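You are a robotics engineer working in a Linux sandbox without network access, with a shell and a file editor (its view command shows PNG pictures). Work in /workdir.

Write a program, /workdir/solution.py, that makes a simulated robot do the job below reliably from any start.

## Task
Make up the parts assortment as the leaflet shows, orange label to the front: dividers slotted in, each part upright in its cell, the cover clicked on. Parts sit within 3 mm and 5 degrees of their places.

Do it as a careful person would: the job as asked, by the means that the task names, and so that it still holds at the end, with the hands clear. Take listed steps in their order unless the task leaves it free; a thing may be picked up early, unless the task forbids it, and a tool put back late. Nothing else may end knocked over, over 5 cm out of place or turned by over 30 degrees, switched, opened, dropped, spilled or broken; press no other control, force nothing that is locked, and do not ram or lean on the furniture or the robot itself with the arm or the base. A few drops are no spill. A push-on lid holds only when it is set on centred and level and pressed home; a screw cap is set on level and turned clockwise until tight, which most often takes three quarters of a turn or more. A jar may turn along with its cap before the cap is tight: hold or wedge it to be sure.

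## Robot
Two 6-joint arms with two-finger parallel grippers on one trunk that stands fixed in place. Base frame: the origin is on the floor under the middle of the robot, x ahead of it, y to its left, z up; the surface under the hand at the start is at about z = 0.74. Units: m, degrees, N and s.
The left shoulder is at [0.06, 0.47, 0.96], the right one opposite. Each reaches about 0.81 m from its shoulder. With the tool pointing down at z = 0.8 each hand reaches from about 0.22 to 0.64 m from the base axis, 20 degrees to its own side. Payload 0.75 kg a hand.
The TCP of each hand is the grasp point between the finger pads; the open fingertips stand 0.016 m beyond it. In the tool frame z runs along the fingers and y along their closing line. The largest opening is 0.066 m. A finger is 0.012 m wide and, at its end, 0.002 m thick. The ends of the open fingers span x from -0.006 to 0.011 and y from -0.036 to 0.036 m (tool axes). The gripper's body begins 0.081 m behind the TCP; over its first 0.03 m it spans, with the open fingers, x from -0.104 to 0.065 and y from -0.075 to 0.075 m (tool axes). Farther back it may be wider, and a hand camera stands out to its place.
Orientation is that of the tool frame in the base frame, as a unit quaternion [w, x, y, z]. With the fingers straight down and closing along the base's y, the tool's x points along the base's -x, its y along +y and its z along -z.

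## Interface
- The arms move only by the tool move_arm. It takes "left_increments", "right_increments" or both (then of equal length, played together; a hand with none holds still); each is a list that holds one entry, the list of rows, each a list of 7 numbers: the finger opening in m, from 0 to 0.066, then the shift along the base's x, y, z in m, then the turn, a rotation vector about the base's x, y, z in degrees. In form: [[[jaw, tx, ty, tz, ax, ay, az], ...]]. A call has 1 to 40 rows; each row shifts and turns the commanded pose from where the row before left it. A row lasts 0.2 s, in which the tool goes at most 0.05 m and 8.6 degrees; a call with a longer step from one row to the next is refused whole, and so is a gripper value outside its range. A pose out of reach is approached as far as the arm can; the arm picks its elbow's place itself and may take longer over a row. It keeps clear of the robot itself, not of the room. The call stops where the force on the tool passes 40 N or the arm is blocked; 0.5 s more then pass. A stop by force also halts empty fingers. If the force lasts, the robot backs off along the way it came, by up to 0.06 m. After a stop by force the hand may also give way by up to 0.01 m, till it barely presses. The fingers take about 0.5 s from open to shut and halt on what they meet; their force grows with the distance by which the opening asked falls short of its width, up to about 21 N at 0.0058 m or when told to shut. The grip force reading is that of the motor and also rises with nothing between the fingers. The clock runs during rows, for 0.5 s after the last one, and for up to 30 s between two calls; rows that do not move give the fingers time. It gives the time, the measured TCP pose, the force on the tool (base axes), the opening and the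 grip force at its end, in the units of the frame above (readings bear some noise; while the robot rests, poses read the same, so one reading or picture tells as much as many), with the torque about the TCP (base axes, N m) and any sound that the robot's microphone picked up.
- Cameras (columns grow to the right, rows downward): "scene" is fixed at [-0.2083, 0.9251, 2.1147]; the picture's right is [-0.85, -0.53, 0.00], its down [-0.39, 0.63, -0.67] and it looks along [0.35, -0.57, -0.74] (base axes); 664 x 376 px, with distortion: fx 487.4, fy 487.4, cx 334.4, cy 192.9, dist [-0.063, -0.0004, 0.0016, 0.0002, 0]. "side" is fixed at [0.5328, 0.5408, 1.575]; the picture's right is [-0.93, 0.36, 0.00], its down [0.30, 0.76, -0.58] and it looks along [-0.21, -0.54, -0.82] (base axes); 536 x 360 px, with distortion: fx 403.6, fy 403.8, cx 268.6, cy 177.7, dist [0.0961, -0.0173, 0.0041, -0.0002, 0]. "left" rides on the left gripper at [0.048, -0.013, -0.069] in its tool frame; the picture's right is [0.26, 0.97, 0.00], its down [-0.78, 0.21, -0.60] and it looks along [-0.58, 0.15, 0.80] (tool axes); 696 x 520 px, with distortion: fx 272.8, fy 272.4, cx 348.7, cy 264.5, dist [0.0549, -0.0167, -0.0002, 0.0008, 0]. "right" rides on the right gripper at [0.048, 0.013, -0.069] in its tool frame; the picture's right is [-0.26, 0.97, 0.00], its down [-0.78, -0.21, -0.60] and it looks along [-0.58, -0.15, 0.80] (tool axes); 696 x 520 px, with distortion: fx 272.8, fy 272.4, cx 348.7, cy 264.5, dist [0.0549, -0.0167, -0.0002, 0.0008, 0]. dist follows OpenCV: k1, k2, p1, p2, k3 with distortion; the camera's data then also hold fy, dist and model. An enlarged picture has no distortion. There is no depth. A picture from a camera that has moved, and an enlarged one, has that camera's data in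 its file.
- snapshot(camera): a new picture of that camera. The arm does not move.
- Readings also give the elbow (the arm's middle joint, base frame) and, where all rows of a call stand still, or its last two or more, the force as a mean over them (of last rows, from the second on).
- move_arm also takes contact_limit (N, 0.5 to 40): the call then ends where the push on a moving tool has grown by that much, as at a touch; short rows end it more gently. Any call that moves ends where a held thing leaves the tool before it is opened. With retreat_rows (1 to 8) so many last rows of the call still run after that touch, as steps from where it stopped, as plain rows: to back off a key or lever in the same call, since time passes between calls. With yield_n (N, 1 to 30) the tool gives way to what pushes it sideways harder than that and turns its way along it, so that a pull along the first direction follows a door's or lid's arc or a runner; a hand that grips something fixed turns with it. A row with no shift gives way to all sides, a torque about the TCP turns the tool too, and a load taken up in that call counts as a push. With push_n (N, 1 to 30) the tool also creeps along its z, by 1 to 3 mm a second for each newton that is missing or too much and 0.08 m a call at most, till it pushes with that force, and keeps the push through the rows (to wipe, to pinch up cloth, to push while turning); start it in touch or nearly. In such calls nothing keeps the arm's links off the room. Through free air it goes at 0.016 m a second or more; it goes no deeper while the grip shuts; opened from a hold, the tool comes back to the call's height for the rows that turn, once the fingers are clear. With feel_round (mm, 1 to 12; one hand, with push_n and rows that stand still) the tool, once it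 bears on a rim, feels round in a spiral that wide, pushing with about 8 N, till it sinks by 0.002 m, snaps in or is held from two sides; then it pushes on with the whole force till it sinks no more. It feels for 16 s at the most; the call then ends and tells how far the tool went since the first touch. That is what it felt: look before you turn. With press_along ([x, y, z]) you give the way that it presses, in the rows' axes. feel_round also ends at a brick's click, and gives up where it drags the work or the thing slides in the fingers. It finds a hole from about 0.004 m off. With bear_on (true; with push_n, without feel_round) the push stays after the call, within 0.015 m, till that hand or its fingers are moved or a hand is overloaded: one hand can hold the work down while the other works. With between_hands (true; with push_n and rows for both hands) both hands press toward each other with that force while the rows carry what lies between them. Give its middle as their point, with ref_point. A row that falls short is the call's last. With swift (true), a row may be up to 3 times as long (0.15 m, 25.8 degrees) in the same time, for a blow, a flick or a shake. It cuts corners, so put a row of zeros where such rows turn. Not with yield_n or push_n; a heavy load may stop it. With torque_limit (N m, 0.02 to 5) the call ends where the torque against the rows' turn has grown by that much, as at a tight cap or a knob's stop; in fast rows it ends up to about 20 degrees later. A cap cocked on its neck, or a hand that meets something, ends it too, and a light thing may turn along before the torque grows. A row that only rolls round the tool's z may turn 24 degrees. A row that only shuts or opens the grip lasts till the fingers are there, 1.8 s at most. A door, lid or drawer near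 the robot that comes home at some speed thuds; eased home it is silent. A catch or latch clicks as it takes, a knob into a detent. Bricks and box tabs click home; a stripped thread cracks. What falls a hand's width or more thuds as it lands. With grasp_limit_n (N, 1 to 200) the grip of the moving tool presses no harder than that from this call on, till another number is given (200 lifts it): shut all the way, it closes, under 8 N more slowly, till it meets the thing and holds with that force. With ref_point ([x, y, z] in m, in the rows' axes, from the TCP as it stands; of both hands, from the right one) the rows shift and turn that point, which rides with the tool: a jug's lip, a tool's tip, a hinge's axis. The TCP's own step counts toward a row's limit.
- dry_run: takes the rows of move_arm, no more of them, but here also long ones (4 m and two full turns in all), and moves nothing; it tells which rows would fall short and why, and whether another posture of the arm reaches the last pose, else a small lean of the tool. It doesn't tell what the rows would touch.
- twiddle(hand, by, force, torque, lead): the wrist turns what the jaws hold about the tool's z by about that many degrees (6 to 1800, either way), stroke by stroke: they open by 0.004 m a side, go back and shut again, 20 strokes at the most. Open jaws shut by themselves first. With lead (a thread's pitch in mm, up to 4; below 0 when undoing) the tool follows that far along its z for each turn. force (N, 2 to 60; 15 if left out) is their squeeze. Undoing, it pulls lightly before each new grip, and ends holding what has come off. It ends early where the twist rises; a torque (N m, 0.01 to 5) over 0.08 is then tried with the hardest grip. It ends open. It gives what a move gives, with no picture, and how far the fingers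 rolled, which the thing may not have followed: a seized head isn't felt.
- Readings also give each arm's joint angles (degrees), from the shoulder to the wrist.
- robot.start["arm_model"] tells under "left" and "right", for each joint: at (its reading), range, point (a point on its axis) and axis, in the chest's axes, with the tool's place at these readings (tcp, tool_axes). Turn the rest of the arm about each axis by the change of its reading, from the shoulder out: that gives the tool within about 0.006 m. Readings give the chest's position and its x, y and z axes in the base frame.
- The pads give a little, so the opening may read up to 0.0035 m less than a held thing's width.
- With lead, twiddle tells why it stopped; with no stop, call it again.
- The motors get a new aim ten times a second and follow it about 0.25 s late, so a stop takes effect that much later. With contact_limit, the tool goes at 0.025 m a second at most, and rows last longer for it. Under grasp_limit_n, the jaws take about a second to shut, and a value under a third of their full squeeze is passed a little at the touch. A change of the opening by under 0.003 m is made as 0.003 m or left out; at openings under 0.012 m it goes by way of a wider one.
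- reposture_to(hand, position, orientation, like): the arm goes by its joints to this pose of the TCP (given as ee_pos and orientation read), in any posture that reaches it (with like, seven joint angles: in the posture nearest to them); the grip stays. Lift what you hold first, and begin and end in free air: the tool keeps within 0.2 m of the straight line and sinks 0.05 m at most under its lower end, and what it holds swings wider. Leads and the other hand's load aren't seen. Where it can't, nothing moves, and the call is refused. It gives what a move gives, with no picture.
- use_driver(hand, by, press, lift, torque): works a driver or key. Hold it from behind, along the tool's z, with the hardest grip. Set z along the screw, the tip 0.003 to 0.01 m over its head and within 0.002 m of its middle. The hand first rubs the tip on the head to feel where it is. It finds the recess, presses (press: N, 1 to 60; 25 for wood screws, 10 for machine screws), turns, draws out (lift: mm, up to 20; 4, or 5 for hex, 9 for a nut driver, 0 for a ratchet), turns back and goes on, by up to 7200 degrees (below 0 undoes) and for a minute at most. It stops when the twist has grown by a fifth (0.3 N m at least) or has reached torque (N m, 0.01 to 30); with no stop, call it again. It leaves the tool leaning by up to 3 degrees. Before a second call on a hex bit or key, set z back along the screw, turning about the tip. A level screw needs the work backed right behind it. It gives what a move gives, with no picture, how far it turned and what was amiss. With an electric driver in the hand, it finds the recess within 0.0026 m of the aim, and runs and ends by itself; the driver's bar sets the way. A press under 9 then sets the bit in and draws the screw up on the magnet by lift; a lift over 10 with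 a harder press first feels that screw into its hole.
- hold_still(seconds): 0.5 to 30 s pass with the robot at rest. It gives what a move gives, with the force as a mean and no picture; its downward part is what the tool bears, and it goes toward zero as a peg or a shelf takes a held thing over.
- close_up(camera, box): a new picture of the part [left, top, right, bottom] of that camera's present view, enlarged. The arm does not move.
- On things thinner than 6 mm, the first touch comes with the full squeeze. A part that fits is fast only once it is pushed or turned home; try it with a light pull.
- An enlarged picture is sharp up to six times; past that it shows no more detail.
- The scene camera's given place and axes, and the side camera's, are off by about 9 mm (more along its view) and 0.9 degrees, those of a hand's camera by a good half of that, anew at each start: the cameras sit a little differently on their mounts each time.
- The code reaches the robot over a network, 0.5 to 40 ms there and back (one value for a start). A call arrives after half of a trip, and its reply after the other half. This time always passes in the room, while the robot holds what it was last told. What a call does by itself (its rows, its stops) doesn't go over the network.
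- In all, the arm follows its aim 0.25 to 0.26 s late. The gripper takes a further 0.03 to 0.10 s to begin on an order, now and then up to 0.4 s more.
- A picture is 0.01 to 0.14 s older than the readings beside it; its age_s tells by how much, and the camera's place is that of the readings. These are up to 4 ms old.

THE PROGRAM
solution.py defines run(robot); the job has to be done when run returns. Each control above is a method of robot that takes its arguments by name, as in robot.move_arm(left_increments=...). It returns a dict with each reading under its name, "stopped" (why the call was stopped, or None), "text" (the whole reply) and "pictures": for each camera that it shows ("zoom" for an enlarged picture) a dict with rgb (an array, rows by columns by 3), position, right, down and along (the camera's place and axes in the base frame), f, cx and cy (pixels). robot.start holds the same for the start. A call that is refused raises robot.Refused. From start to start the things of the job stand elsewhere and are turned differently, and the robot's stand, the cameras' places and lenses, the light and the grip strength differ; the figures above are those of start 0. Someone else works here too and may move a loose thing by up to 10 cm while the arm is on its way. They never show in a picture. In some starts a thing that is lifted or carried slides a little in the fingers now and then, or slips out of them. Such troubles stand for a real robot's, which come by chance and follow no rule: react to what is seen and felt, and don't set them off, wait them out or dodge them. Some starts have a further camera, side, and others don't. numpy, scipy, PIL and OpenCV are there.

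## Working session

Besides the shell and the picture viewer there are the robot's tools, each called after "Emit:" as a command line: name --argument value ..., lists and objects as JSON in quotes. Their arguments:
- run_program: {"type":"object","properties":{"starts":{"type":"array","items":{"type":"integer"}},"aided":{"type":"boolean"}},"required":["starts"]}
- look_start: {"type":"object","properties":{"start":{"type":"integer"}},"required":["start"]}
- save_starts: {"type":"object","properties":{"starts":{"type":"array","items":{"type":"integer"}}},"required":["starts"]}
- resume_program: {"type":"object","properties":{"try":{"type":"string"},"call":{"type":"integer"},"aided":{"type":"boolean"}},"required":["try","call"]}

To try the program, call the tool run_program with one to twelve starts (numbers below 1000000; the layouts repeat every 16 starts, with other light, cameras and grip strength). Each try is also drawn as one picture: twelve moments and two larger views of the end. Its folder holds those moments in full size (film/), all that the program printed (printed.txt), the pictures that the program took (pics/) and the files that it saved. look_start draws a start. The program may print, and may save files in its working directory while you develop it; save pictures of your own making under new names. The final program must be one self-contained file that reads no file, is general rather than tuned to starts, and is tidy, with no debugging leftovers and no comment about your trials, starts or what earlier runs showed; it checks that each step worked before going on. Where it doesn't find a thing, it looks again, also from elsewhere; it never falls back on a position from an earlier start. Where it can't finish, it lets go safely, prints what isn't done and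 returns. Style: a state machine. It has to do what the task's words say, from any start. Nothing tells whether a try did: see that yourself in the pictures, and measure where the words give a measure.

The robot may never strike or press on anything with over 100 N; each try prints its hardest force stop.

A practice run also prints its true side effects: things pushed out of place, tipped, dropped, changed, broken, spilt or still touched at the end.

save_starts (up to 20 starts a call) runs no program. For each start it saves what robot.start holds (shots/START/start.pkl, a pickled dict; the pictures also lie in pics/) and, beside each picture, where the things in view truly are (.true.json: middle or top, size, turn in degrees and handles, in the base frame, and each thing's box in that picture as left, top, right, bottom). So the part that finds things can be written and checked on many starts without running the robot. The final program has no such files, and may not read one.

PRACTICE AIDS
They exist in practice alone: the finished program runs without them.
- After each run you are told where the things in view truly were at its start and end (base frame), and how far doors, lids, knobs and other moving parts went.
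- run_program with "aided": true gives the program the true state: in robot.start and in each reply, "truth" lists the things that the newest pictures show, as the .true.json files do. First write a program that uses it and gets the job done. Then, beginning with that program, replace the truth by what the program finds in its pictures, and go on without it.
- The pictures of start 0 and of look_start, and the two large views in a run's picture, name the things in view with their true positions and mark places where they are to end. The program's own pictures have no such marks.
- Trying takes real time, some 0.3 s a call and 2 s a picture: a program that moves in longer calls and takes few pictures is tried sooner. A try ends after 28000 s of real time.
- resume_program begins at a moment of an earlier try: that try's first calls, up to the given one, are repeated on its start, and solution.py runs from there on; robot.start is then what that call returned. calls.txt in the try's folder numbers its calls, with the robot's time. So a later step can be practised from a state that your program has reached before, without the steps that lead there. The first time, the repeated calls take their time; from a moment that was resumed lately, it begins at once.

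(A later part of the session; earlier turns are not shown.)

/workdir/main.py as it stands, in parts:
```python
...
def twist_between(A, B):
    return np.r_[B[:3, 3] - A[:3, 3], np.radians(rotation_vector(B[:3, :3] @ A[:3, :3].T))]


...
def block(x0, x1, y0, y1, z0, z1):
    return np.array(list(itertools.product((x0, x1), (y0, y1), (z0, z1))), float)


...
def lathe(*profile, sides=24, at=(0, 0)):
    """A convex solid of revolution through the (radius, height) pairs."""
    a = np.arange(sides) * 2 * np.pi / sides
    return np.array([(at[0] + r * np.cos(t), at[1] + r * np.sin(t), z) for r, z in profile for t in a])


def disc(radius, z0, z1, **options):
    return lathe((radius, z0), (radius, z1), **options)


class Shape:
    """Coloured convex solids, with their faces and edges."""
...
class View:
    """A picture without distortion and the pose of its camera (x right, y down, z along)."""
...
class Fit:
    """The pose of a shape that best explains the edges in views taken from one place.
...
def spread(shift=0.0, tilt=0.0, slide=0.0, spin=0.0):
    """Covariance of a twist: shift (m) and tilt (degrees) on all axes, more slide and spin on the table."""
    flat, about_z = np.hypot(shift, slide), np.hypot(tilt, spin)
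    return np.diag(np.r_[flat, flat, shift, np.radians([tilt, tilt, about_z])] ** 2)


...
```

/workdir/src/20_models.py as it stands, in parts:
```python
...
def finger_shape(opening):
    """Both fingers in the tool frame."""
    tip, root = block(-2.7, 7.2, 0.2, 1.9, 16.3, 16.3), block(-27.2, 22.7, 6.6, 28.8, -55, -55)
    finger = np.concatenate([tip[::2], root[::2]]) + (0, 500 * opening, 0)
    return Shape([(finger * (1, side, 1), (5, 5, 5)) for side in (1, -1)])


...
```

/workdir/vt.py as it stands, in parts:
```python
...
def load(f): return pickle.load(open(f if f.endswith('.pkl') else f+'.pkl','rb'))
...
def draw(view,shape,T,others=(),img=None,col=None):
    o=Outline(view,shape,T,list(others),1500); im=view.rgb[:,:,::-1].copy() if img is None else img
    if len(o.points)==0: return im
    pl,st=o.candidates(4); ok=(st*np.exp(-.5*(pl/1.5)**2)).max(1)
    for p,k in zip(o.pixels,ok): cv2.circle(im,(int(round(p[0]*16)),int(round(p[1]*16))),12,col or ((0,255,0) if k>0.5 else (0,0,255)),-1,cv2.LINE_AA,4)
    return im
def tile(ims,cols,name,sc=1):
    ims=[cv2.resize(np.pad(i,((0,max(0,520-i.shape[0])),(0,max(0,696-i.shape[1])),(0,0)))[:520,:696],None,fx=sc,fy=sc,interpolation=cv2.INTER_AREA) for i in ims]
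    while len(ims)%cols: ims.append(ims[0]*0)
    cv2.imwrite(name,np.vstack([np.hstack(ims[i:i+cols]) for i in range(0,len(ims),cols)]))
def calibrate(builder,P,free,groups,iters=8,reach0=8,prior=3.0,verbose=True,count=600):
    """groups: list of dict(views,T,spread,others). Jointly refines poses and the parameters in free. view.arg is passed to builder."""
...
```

View /workdir/my/p2.png

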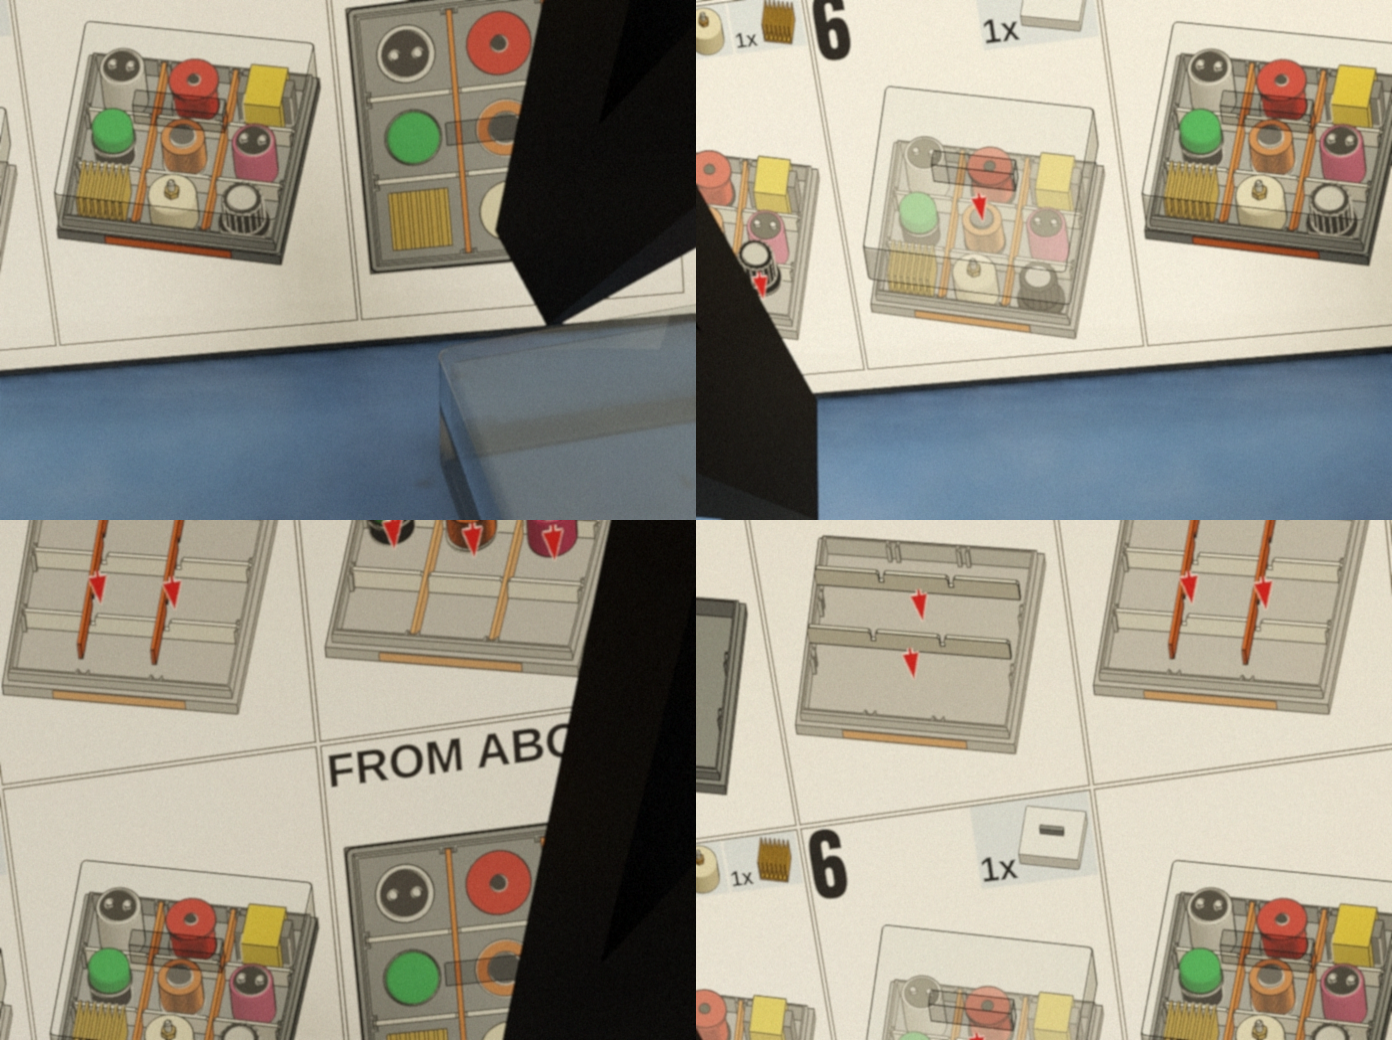

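View /workdir/my/p3.png

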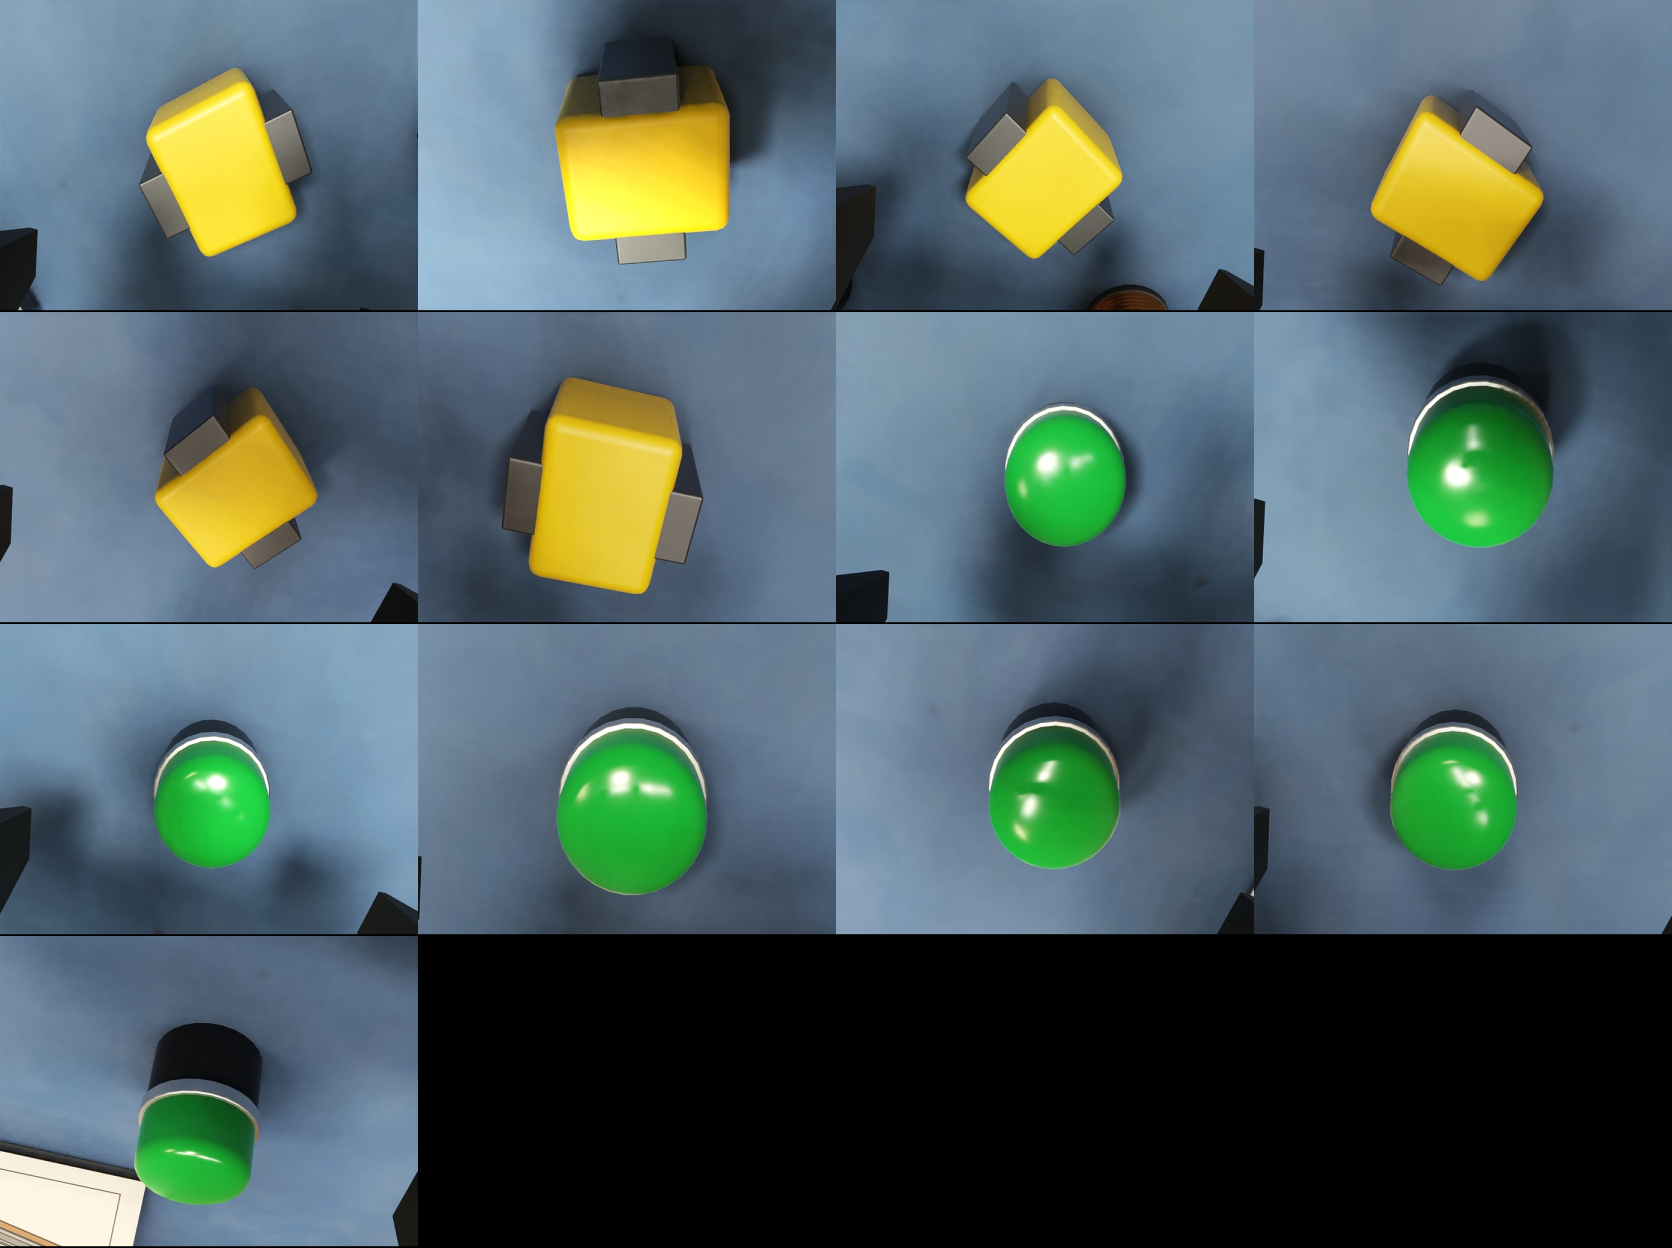

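View /workdir/my/p4.png

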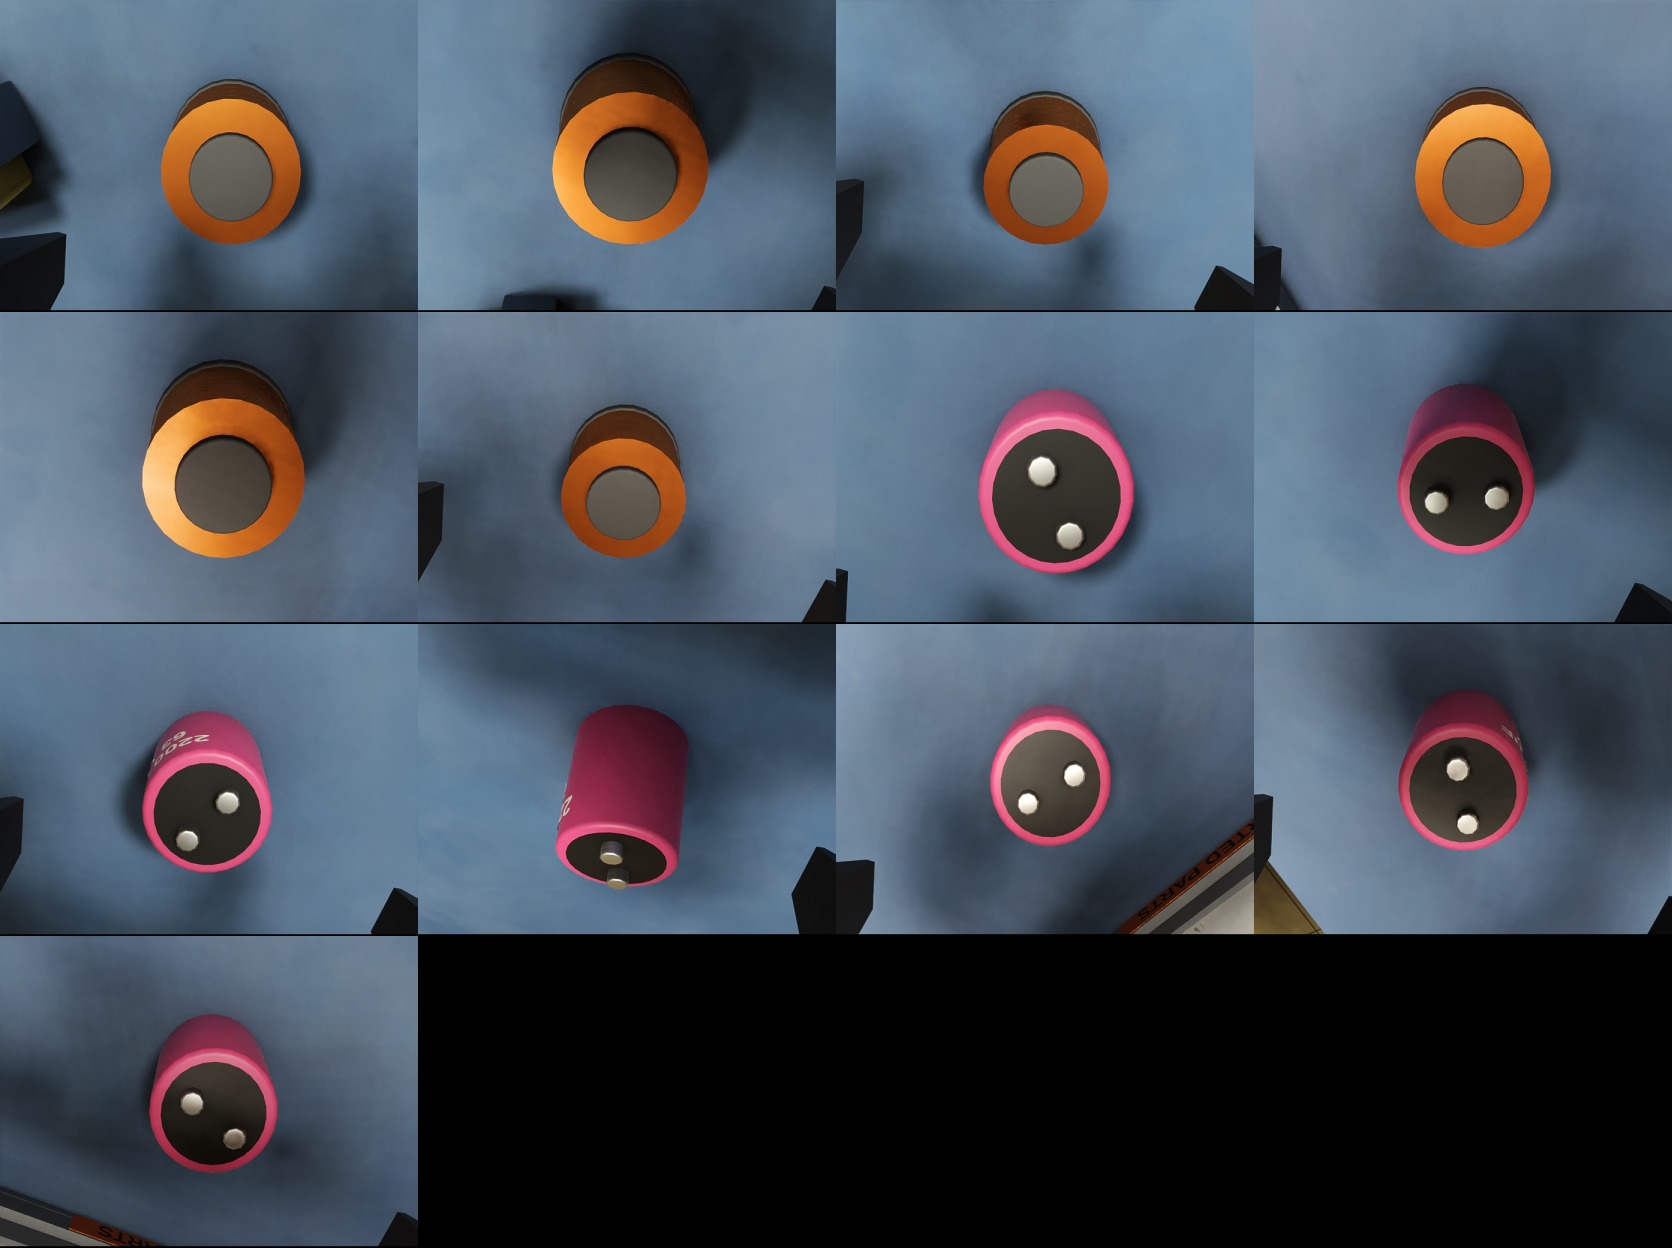

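View /workdir/my/p5.png

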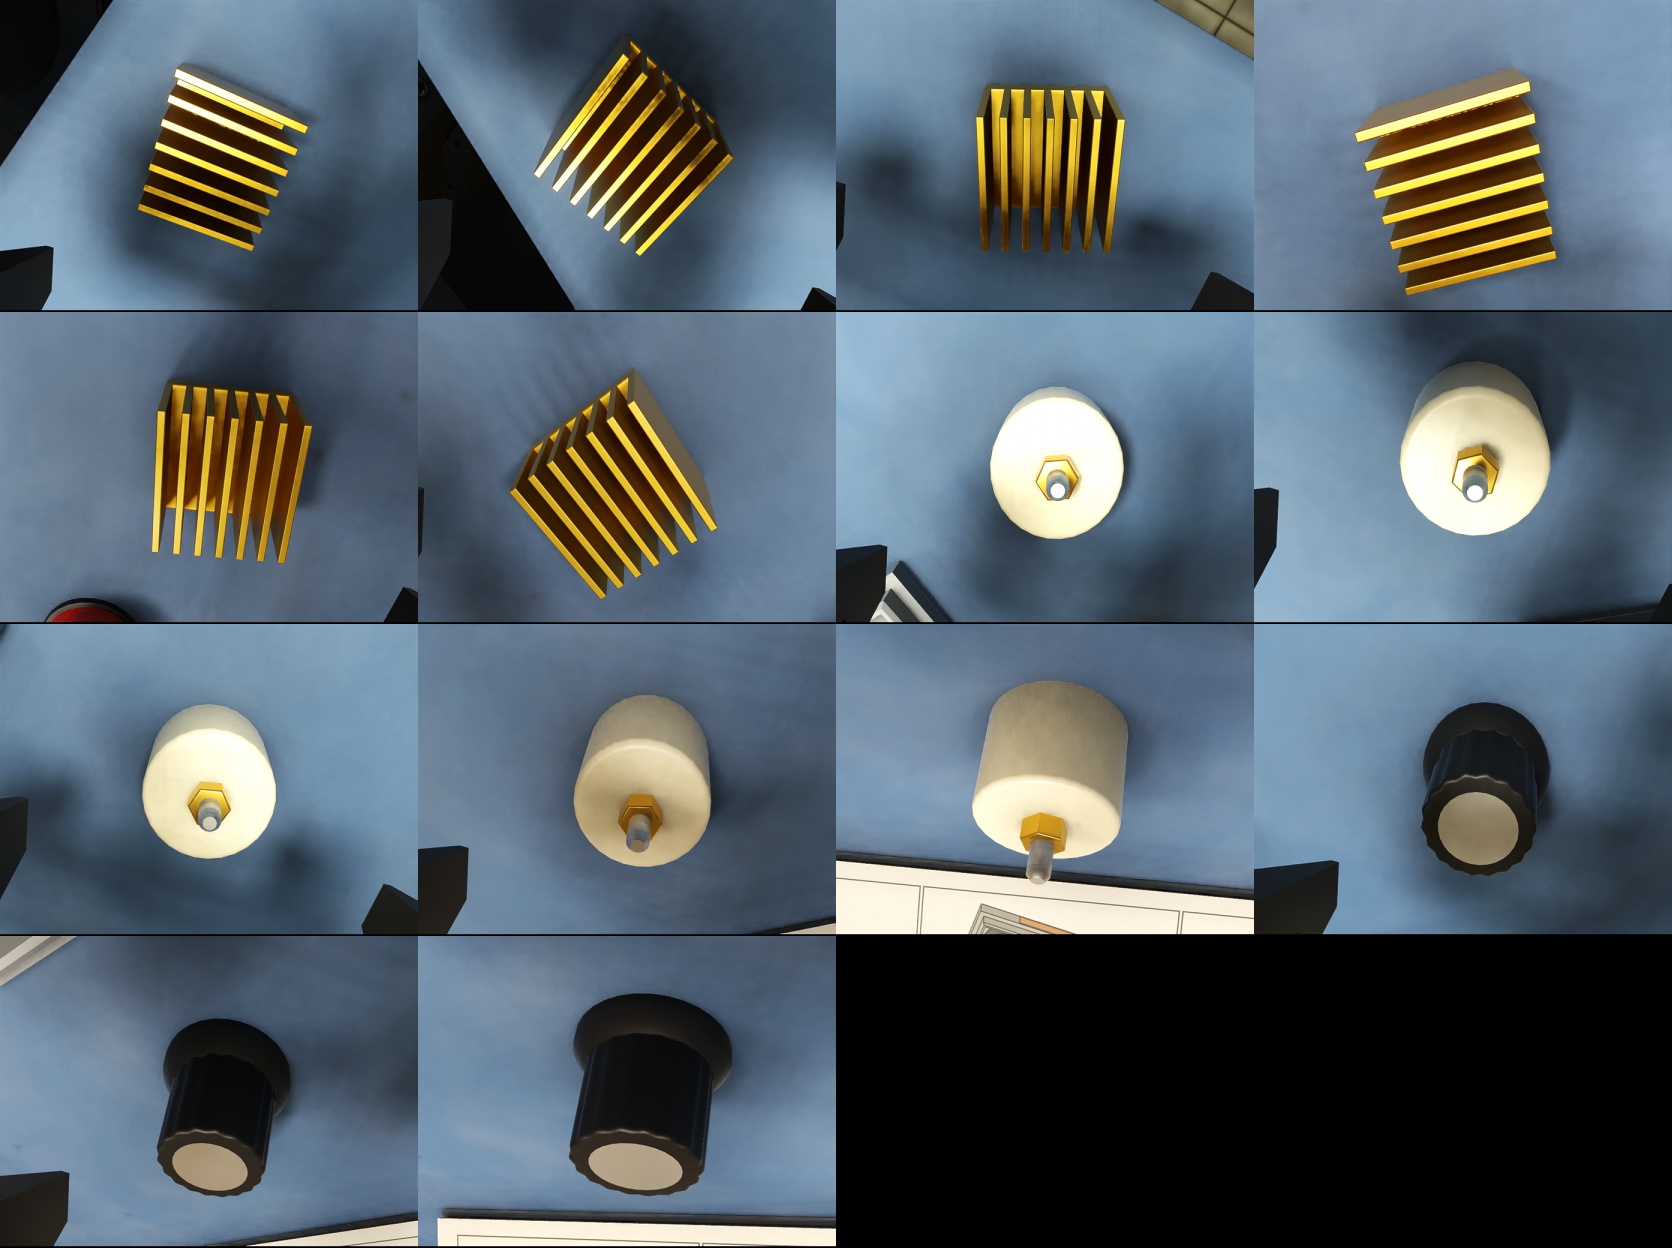

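```bash
cd /workdir; python3 - <<'E'
from vt import *
fs=[f'runs/015_start3/stand_divider_{k}.pkl' for k in ('0','1','2','4','0z0','1z1','2z0','5z1')]+[f'runs/015_start11/stand_divider_{k}.pkl' for k in ('0','3','3z0','4z1')]
tile([load(f)['rgb'][:,:,::-1].copy() for f in fs],4,'my/p1.png',0.65)
fs=[f'runs/015_start3/cover_clear_{k}.pkl' for k in ('0','1','2','3','4','3z0','2z0','5z1')]+[f'runs/015_start11/cover_clear_{k}.pkl' for k in ('0','3','1','2z1')]
tile([load(f)['rgb'][:,:,::-1].copy() for f in fs],4,'my/p2.png',0.65)
E
```

```text
(no output)
```

View /workdir/my/p1.png

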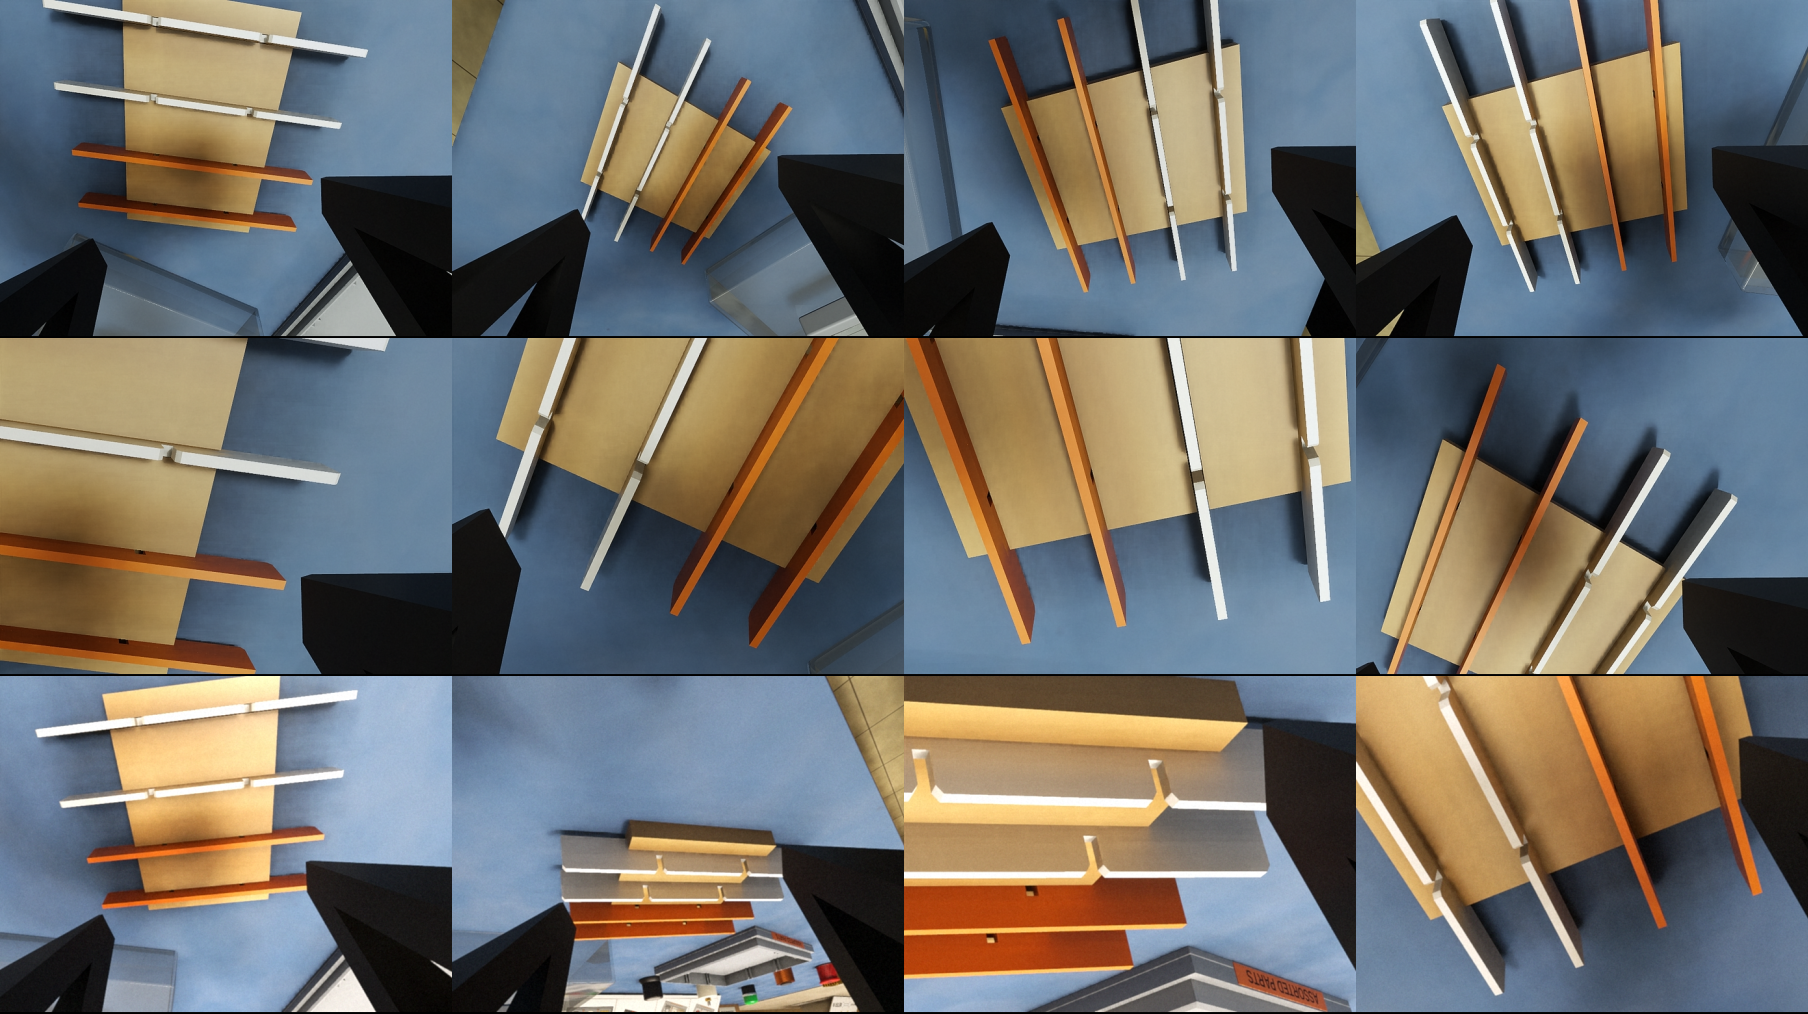

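View /workdir/my/p2.png

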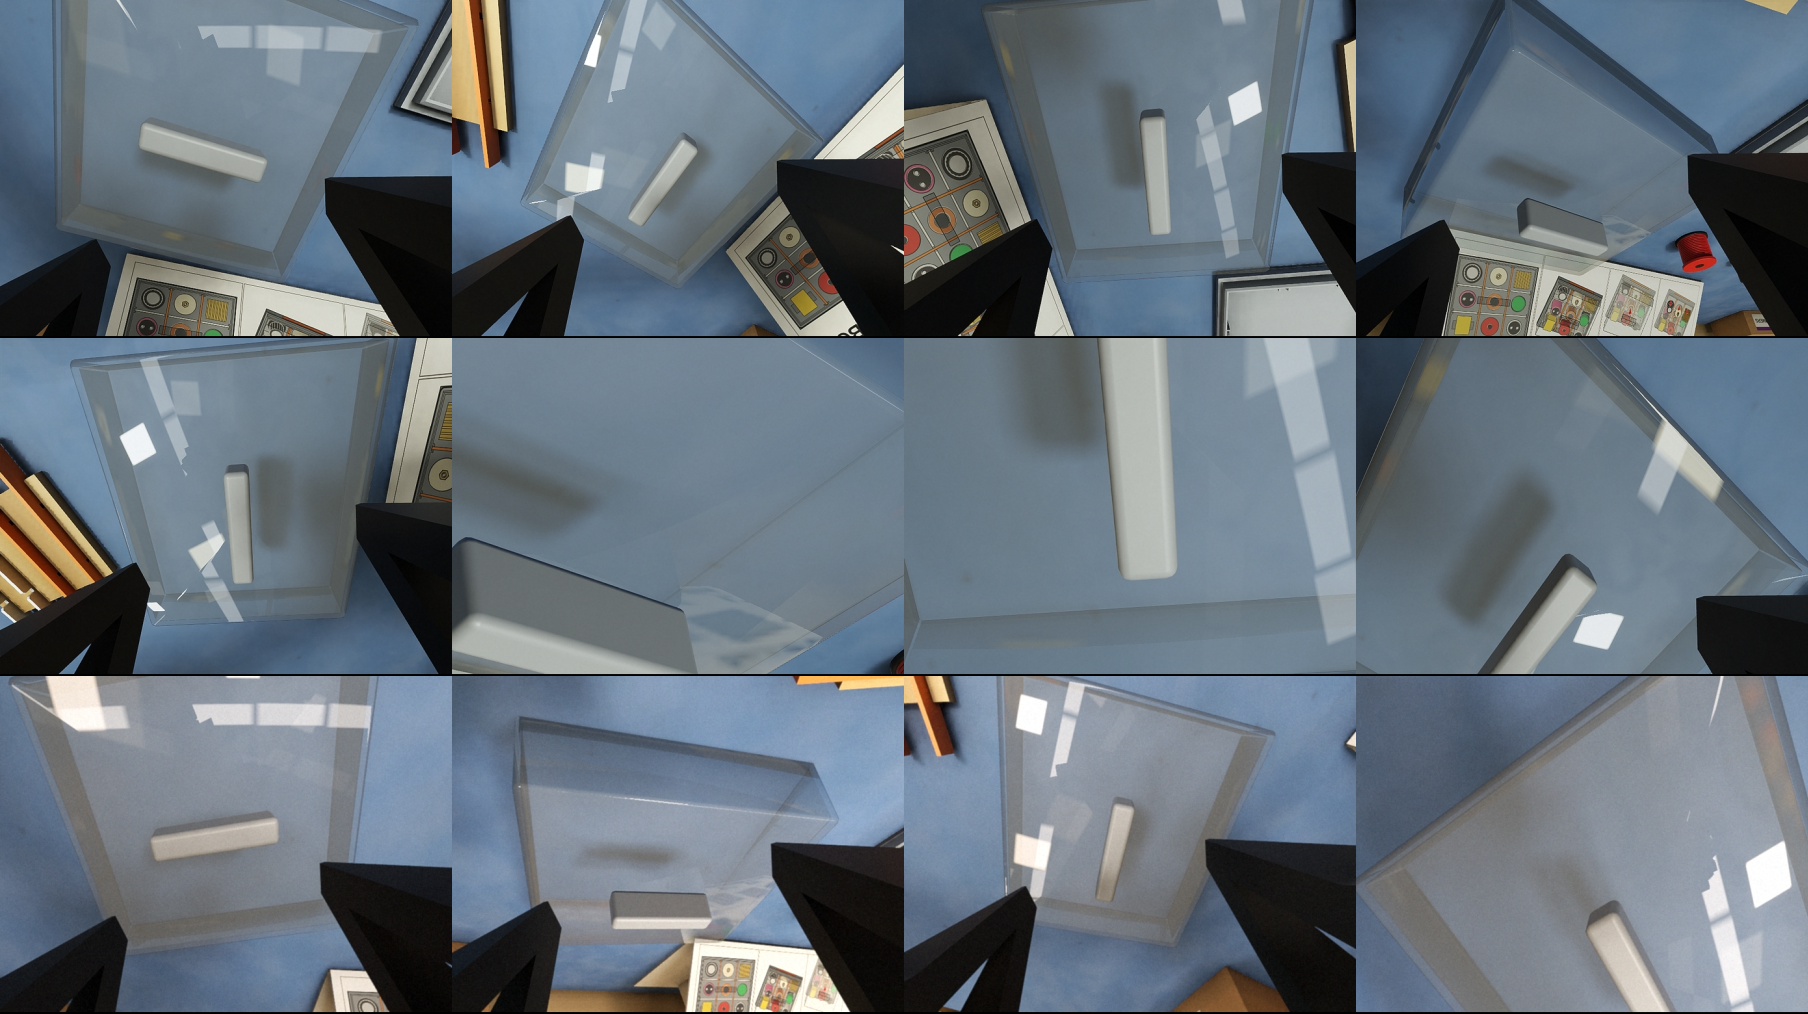

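```bash
cd /workdir; cat > md.py <<'E'
from vt import *
DARK=(45,45,42); STEEL=(215,215,205); BLACK=(25,25,25)
def cap(p,side,rim):
    s=[(disc(p['r'],0,p['h']-p['c']),side),(lathe((p['r'],p['h']-p['c']),(p['r']-0.3*p['c'],p['h']-0.3*p['c']),(p['r']-p['c'],p['h'])),rim),(disc(p['rd'],p['h']-1,p['h']+0.2),DARK)]
    for k in (-1,1): s+=[(disc(p['rt'],p['h'],p['top']-0.5,sides=10,at=(k*p['xt'],0)),(110,110,100)),(disc(p['rt'],p['top']-0.5,p['top'],sides=10,at=(k*p['xt'],0)),STEEL)]
    return s
M={}
M['capacitor_silver']=(lambda p:cap(p,(190,250,330),STEEL),dict(r=17.5,h=42,c=1.2,rd=14.5,rt=2.7,xt=7,top=47),'r h rd rt xt')
M['capacitor_pink']=(lambda p:cap(p,(290,90,170),(240,90,150)),dict(r=16.5,h=37,c=1.2,rd=13.5,rt=2.7,xt=7,top=42),'r h rd rt xt')
M['spool_red']=(lambda p:[(disc(p['r'],0,p['f']),BLACK),(disc(p['rw'],p['f'],p['h']-p['f']),(220,30,30)),(disc(p['r'],p['h']-p['f'],p['h']),(220,45,35)),(disc(p['rh'],p['h']-1,p['h']+0.2,sides=16),DARK)],dict(r=19,f=3,rw=16,h=35.8,rh=5),'r f rw rh')
def rbox(x,y,z0,z1,c):
    return np.concatenate([block(-x,x,-y+c,y-c,z0,z1-c),block(-x+c,x-c,-y,y,z0,z1-c),block(-x+c,x-c,-y+c,y-c,z1,z1)[::2]])
M['transformer_yellow']=(lambda p:[(rbox(p['x'],p['y'],p['z0'],p['h'],p['c']),(250,215,40)),(block(-p['cx'],p['cx'],-p['cy'],p['cy'],0,p['ch']),(110,105,100))],dict(x=12.5,y=18,z0=3,h=37,c=1.2,cx=20.5,cy=8.5,ch=34),'x y z0 cx cy ch')
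M['lamp_green']=(lambda p:[(disc(p['rb'],0,p['z1']),BLACK),(disc(p['rr'],p['z1'],p['z2']-0.3),(190,250,330)),(disc(p['rr'],p['z2']-0.3,p['z2']),STEEL),(lathe((p['rg'],p['z2']),(p['rg'],p['z3']),(p['rg']-0.3*(p['rg']-p['rtop']),p['z3']+0.7*(p['h']-p['z3'])),(p['rtop'],p['h'])),(35,190,60))],dict(rb=16,z1=21,rr=17,z2=25,rg=15.5,z3=38,rtop=10,h=43),'rb z1 rr z2 rg z3 rtop')
M['choke_copper']=(lambda p:[(disc(p['rb'],0,p['f']),DARK),(disc(p['r'],p['f'],p['h']-0.3),(170,85,45)),(disc(p['r'],p['h']-0.3,p['h']),(225,125,40)),(disc(p['rc'],p['h'],p['top']),(100,95,90))],dict(rb=17.5,f=3,r=16.5,h=33,rc=9.5,top=36),'rb f r h rc')
def sink(p):
    s=[(block(-p['x'],p['x'],-p['y'],p['y'],0,p['f']),(150,100,20))]
    for k in range(-3,4):
        x=k*(p['x']-p['t'])/3
        s+=[(block(x-p['t'],x+p['t'],-p['y'],p['y'],p['f'],p['h']-0.2),(150,110,40)),(block(x-p['t'],x+p['t'],-p['y'],p['y'],p['h']-0.2,p['h']),(250,205,60))]
    return s
M['sink_gold']=(sink,dict(x=18,y=18,f=4,t=0.9,h=35),'x y f t')
M['rheostat_cream']=(lambda p:[(lathe((p['r'],0),(p['r'],p['h']-p['c']),(p['r']-p['c'],p['h'])),(255,245,205)),(disc(p['rn'],p['h'],p['zn']),(210,160,40)),(disc(p['rs'],p['zn'],p['top'],sides=12),(190,190,190))],dict(r=19,h=30,c=1.5,rn=5.7,zn=35,rs=2.5,top=46),'r h c rn zn rs')
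M['knob_fluted']=(lambda p:[(lathe((p['r'],0),(p['r'],p['f']),(p['rb'],p['f2'])),(35,35,35)),(disc(p['rb'],p['f'],p['h']),(35,35,35)),(disc(p['rd'],p['h']-1,p['h']+0.3),(165,155,140))],dict(r=20,f=2,f2=5,rb=15.5,h=33.7,rd=11),'r f f2 rb rd')
def groups_of(name,starts=(3,11),pat='_?'):
    G=[]
    for s in starts:
        for f in sorted(glob.glob(f'runs/015_start{s}/{name}{pat}.pkl')):
            d=load(f); v=View(d); v.file=f; G.append(dict(views=[v],T=d['T'],spread=spread(0.0007,0.2,0.001,2),others=[(finger_shape(0.066),d['tool'])]))
    return G
if __name__=='__main__':
    ims=[]
    for name in sys.argv[1:] or M:
        B,P,free=M[name]; G=groups_of(name); S=Shape(B(P)); sc=[]
        for g in G:
            f=Fit(g['views'],S,g['T'],spread(0.0007,0.2,0.003,2),g['others']); sc.append(f.score); g['truth']=g['T']; g['T']=f.T
        print(name,np.round(sc,2))
        P=calibrate(B,P,free.split(),G,iters=10,reach0=10); S=Shape(B(P))
        print(np.array([twist_between(g['truth'],g['T'])*[1e3,1e3,1e3,57,57,57] for g in G])[:,[0,1,2,5]].round(1).tolist())
        for g in (G[1],G[-1]): ims.append(draw(g['views'][0],S,g['T'],g['others']))
    tile(ims,6,'my/p1.png',0.45)
E
time python3 md.py
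```

```text
capacitor_silver [0.66 0.65 0.66 0.76 0.66 0.76]
r=17.29(0.04) h=43.48(0.07) rd=14.57(0.04) rt=2.77(0.02) xt=7.06(0.03)
scores [0.81 0.82 0.85 0.86 0.87]
[[3.5, 1.6, 2.0, -0.4], [2.4, 0.2, 1.4, -0.6], [2.9, 2.7, 1.1, -0.4], [2.9, 2.0, 1.5, -0.0], [2.1, 2.7, 1.4, -0.3], [3.8, 3.7, 1.6, 0.2]]
capacitor_pink [0.65 0.64 0.67 0.46 0.77 0.71 0.75]
r=16.48(0.03) h=38.06(0.05) rd=13.38(0.03) rt=2.78(0.02) xt=6.95(0.02)
scores [0.7  0.74 0.78 0.8  0.86]
[[3.3, 0.3, 4.2, 0.0], [2.2, -0.4, 3.5, -0.3], [2.8, 1.4, 3.7, 0.1], [1.0, 0.1, 3.5, -0.5], [-2.0, 2.0, 1.5, 0.1], [-2.7, 2.7, 1.2, -0.4], [-0.7, 2.3, 1.1, 0.2]]
spool_red [0.75 0.64 0.8  0.78 0.76]
r=18.97(0.04) f=3.09(0.06) rw=17.16(0.05) rh=4.96(0.03)
scores [0.81 0.83 0.87 0.88 0.92]
[[-0.1, -1.8, 0.1, -0.1], [-1.1, -2.2, 0.5, -1.5], [4.1, 0.7, 2.9, 0.2], [2.9, 1.1, 2.9, 0.7], [4.5, 2.4, 2.6, -0.6]]
transformer_yellow [0.44 0.47 0.43 0.44 0.44 0.42]
x=13.80(0.03) y=17.76(0.04) z0=1.85(0.26) cx=20.34(0.05) cy=7.84(0.03) ch=36.97(0.08)
scores [0.71 0.72 0.75 0.77 0.83]
[[2.3, 0.3, 1.0, -0.1], [1.4, -0.4, 1.1, -0.5], [2.4, 1.3, 0.8, -0.2], [7.2, 2.9, 1.6, 0.5], [6.1, 2.5, 1.9, 0.8], [6.8, 4.9, 2.3, 0.8]]
lamp_green [0.61 0.55 0.63 0.6  0.58 0.58 0.7 ]
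rb=16.08(0.07) z1=19.75(0.13) rr=17.15(0.04) z2=24.11(0.11) rg=16.03(0.04) z3=35.52(0.31) rtop=10.95(0.13)
scores [0.7  0.75 0.77 0.78 0.79]
[[1.7, 1.5, 1.9, -0.2], [0.8, 1.3, 2.1, -0.1], [2.1, 2.9, 1.5, 0.6], [4.7, -0.4, 2.7, 0.1], [3.5, -0.8, 2.9, -0.7], [5.0, 0.8, 2.8, -0.1], [4.6, 0.1, 2.8, 0.5]]
choke_copper [0.81 0.8  0.81 0.83 0.77 0.84]
rb=17.24(0.05) f=4.43(0.17) r=16.54(0.04) h=33.36(0.07) rc=9.71(0.02)
scores [0.95 0.96 0.96 0.96 0.97]
[[2.2, 0.9, 4.7, -1.0], [1.3, 1.1, 4.7, 0.2], [1.9, 1.4, 4.5, -0.6], [2.4, 0.6, 4.4, 0.2], [1.6, 1.8, 4.6, -0.2], [2.8, 1.2, 4.2, -0.8]]
sink_gold [0.93 0.95 0.93 0.92 0.94 0.91]
x=18.03(0.04) y=17.99(0.04) f=4.64(0.17) t=0.93(0.00)
scores [0.93 0.94 0.94 0.96 0.97]
[[1.4, 1.5, 0.3, -0.3], [-0.3, 1.7, 0.5, -0.3], [1.9, 3.0, 0.1, -0.3], [5.9, 1.4, 2.0, -0.2], [4.8, 1.2, 2.4, -0.2], [6.3, 3.4, 2.3, -0.1]]
rheostat_cream [0.74 0.71 0.74 0.72 0.74]
r=19.06(0.04) h=29.83(0.13) c=1.32(0.12) rn=5.27(0.04) zn=35.74(0.12) rs=2.92(0.04)
scores [0.79 0.81 0.81 0.84 0.85]
[[1.4, 0.7, 1.7, -0.9], [0.4, 1.0, 1.4, -1.4], [1.8, 2.2, 1.6, -0.2], [1.3, -1.2, 3.4, -1.0], [0.6, -0.8, 3.5, 0.9]]
knob_fluted [0.63 0.62 0.57]
r=20.03(0.07) f=2.19(0.13) f2=5.00(3.00) rb=15.65(0.04) rd=11.20(0.04)
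scores [0.62 0.64 0.67 0.7  0.72]
[[1.8, -0.9, 2.3, -0.3], [-1.4, -0.9, 3.2, 2.2], [-1.1, -1.0, 2.6, -0.3]]
real	0m10.070s
user	0m15.833s
sys	0m0.194s
```

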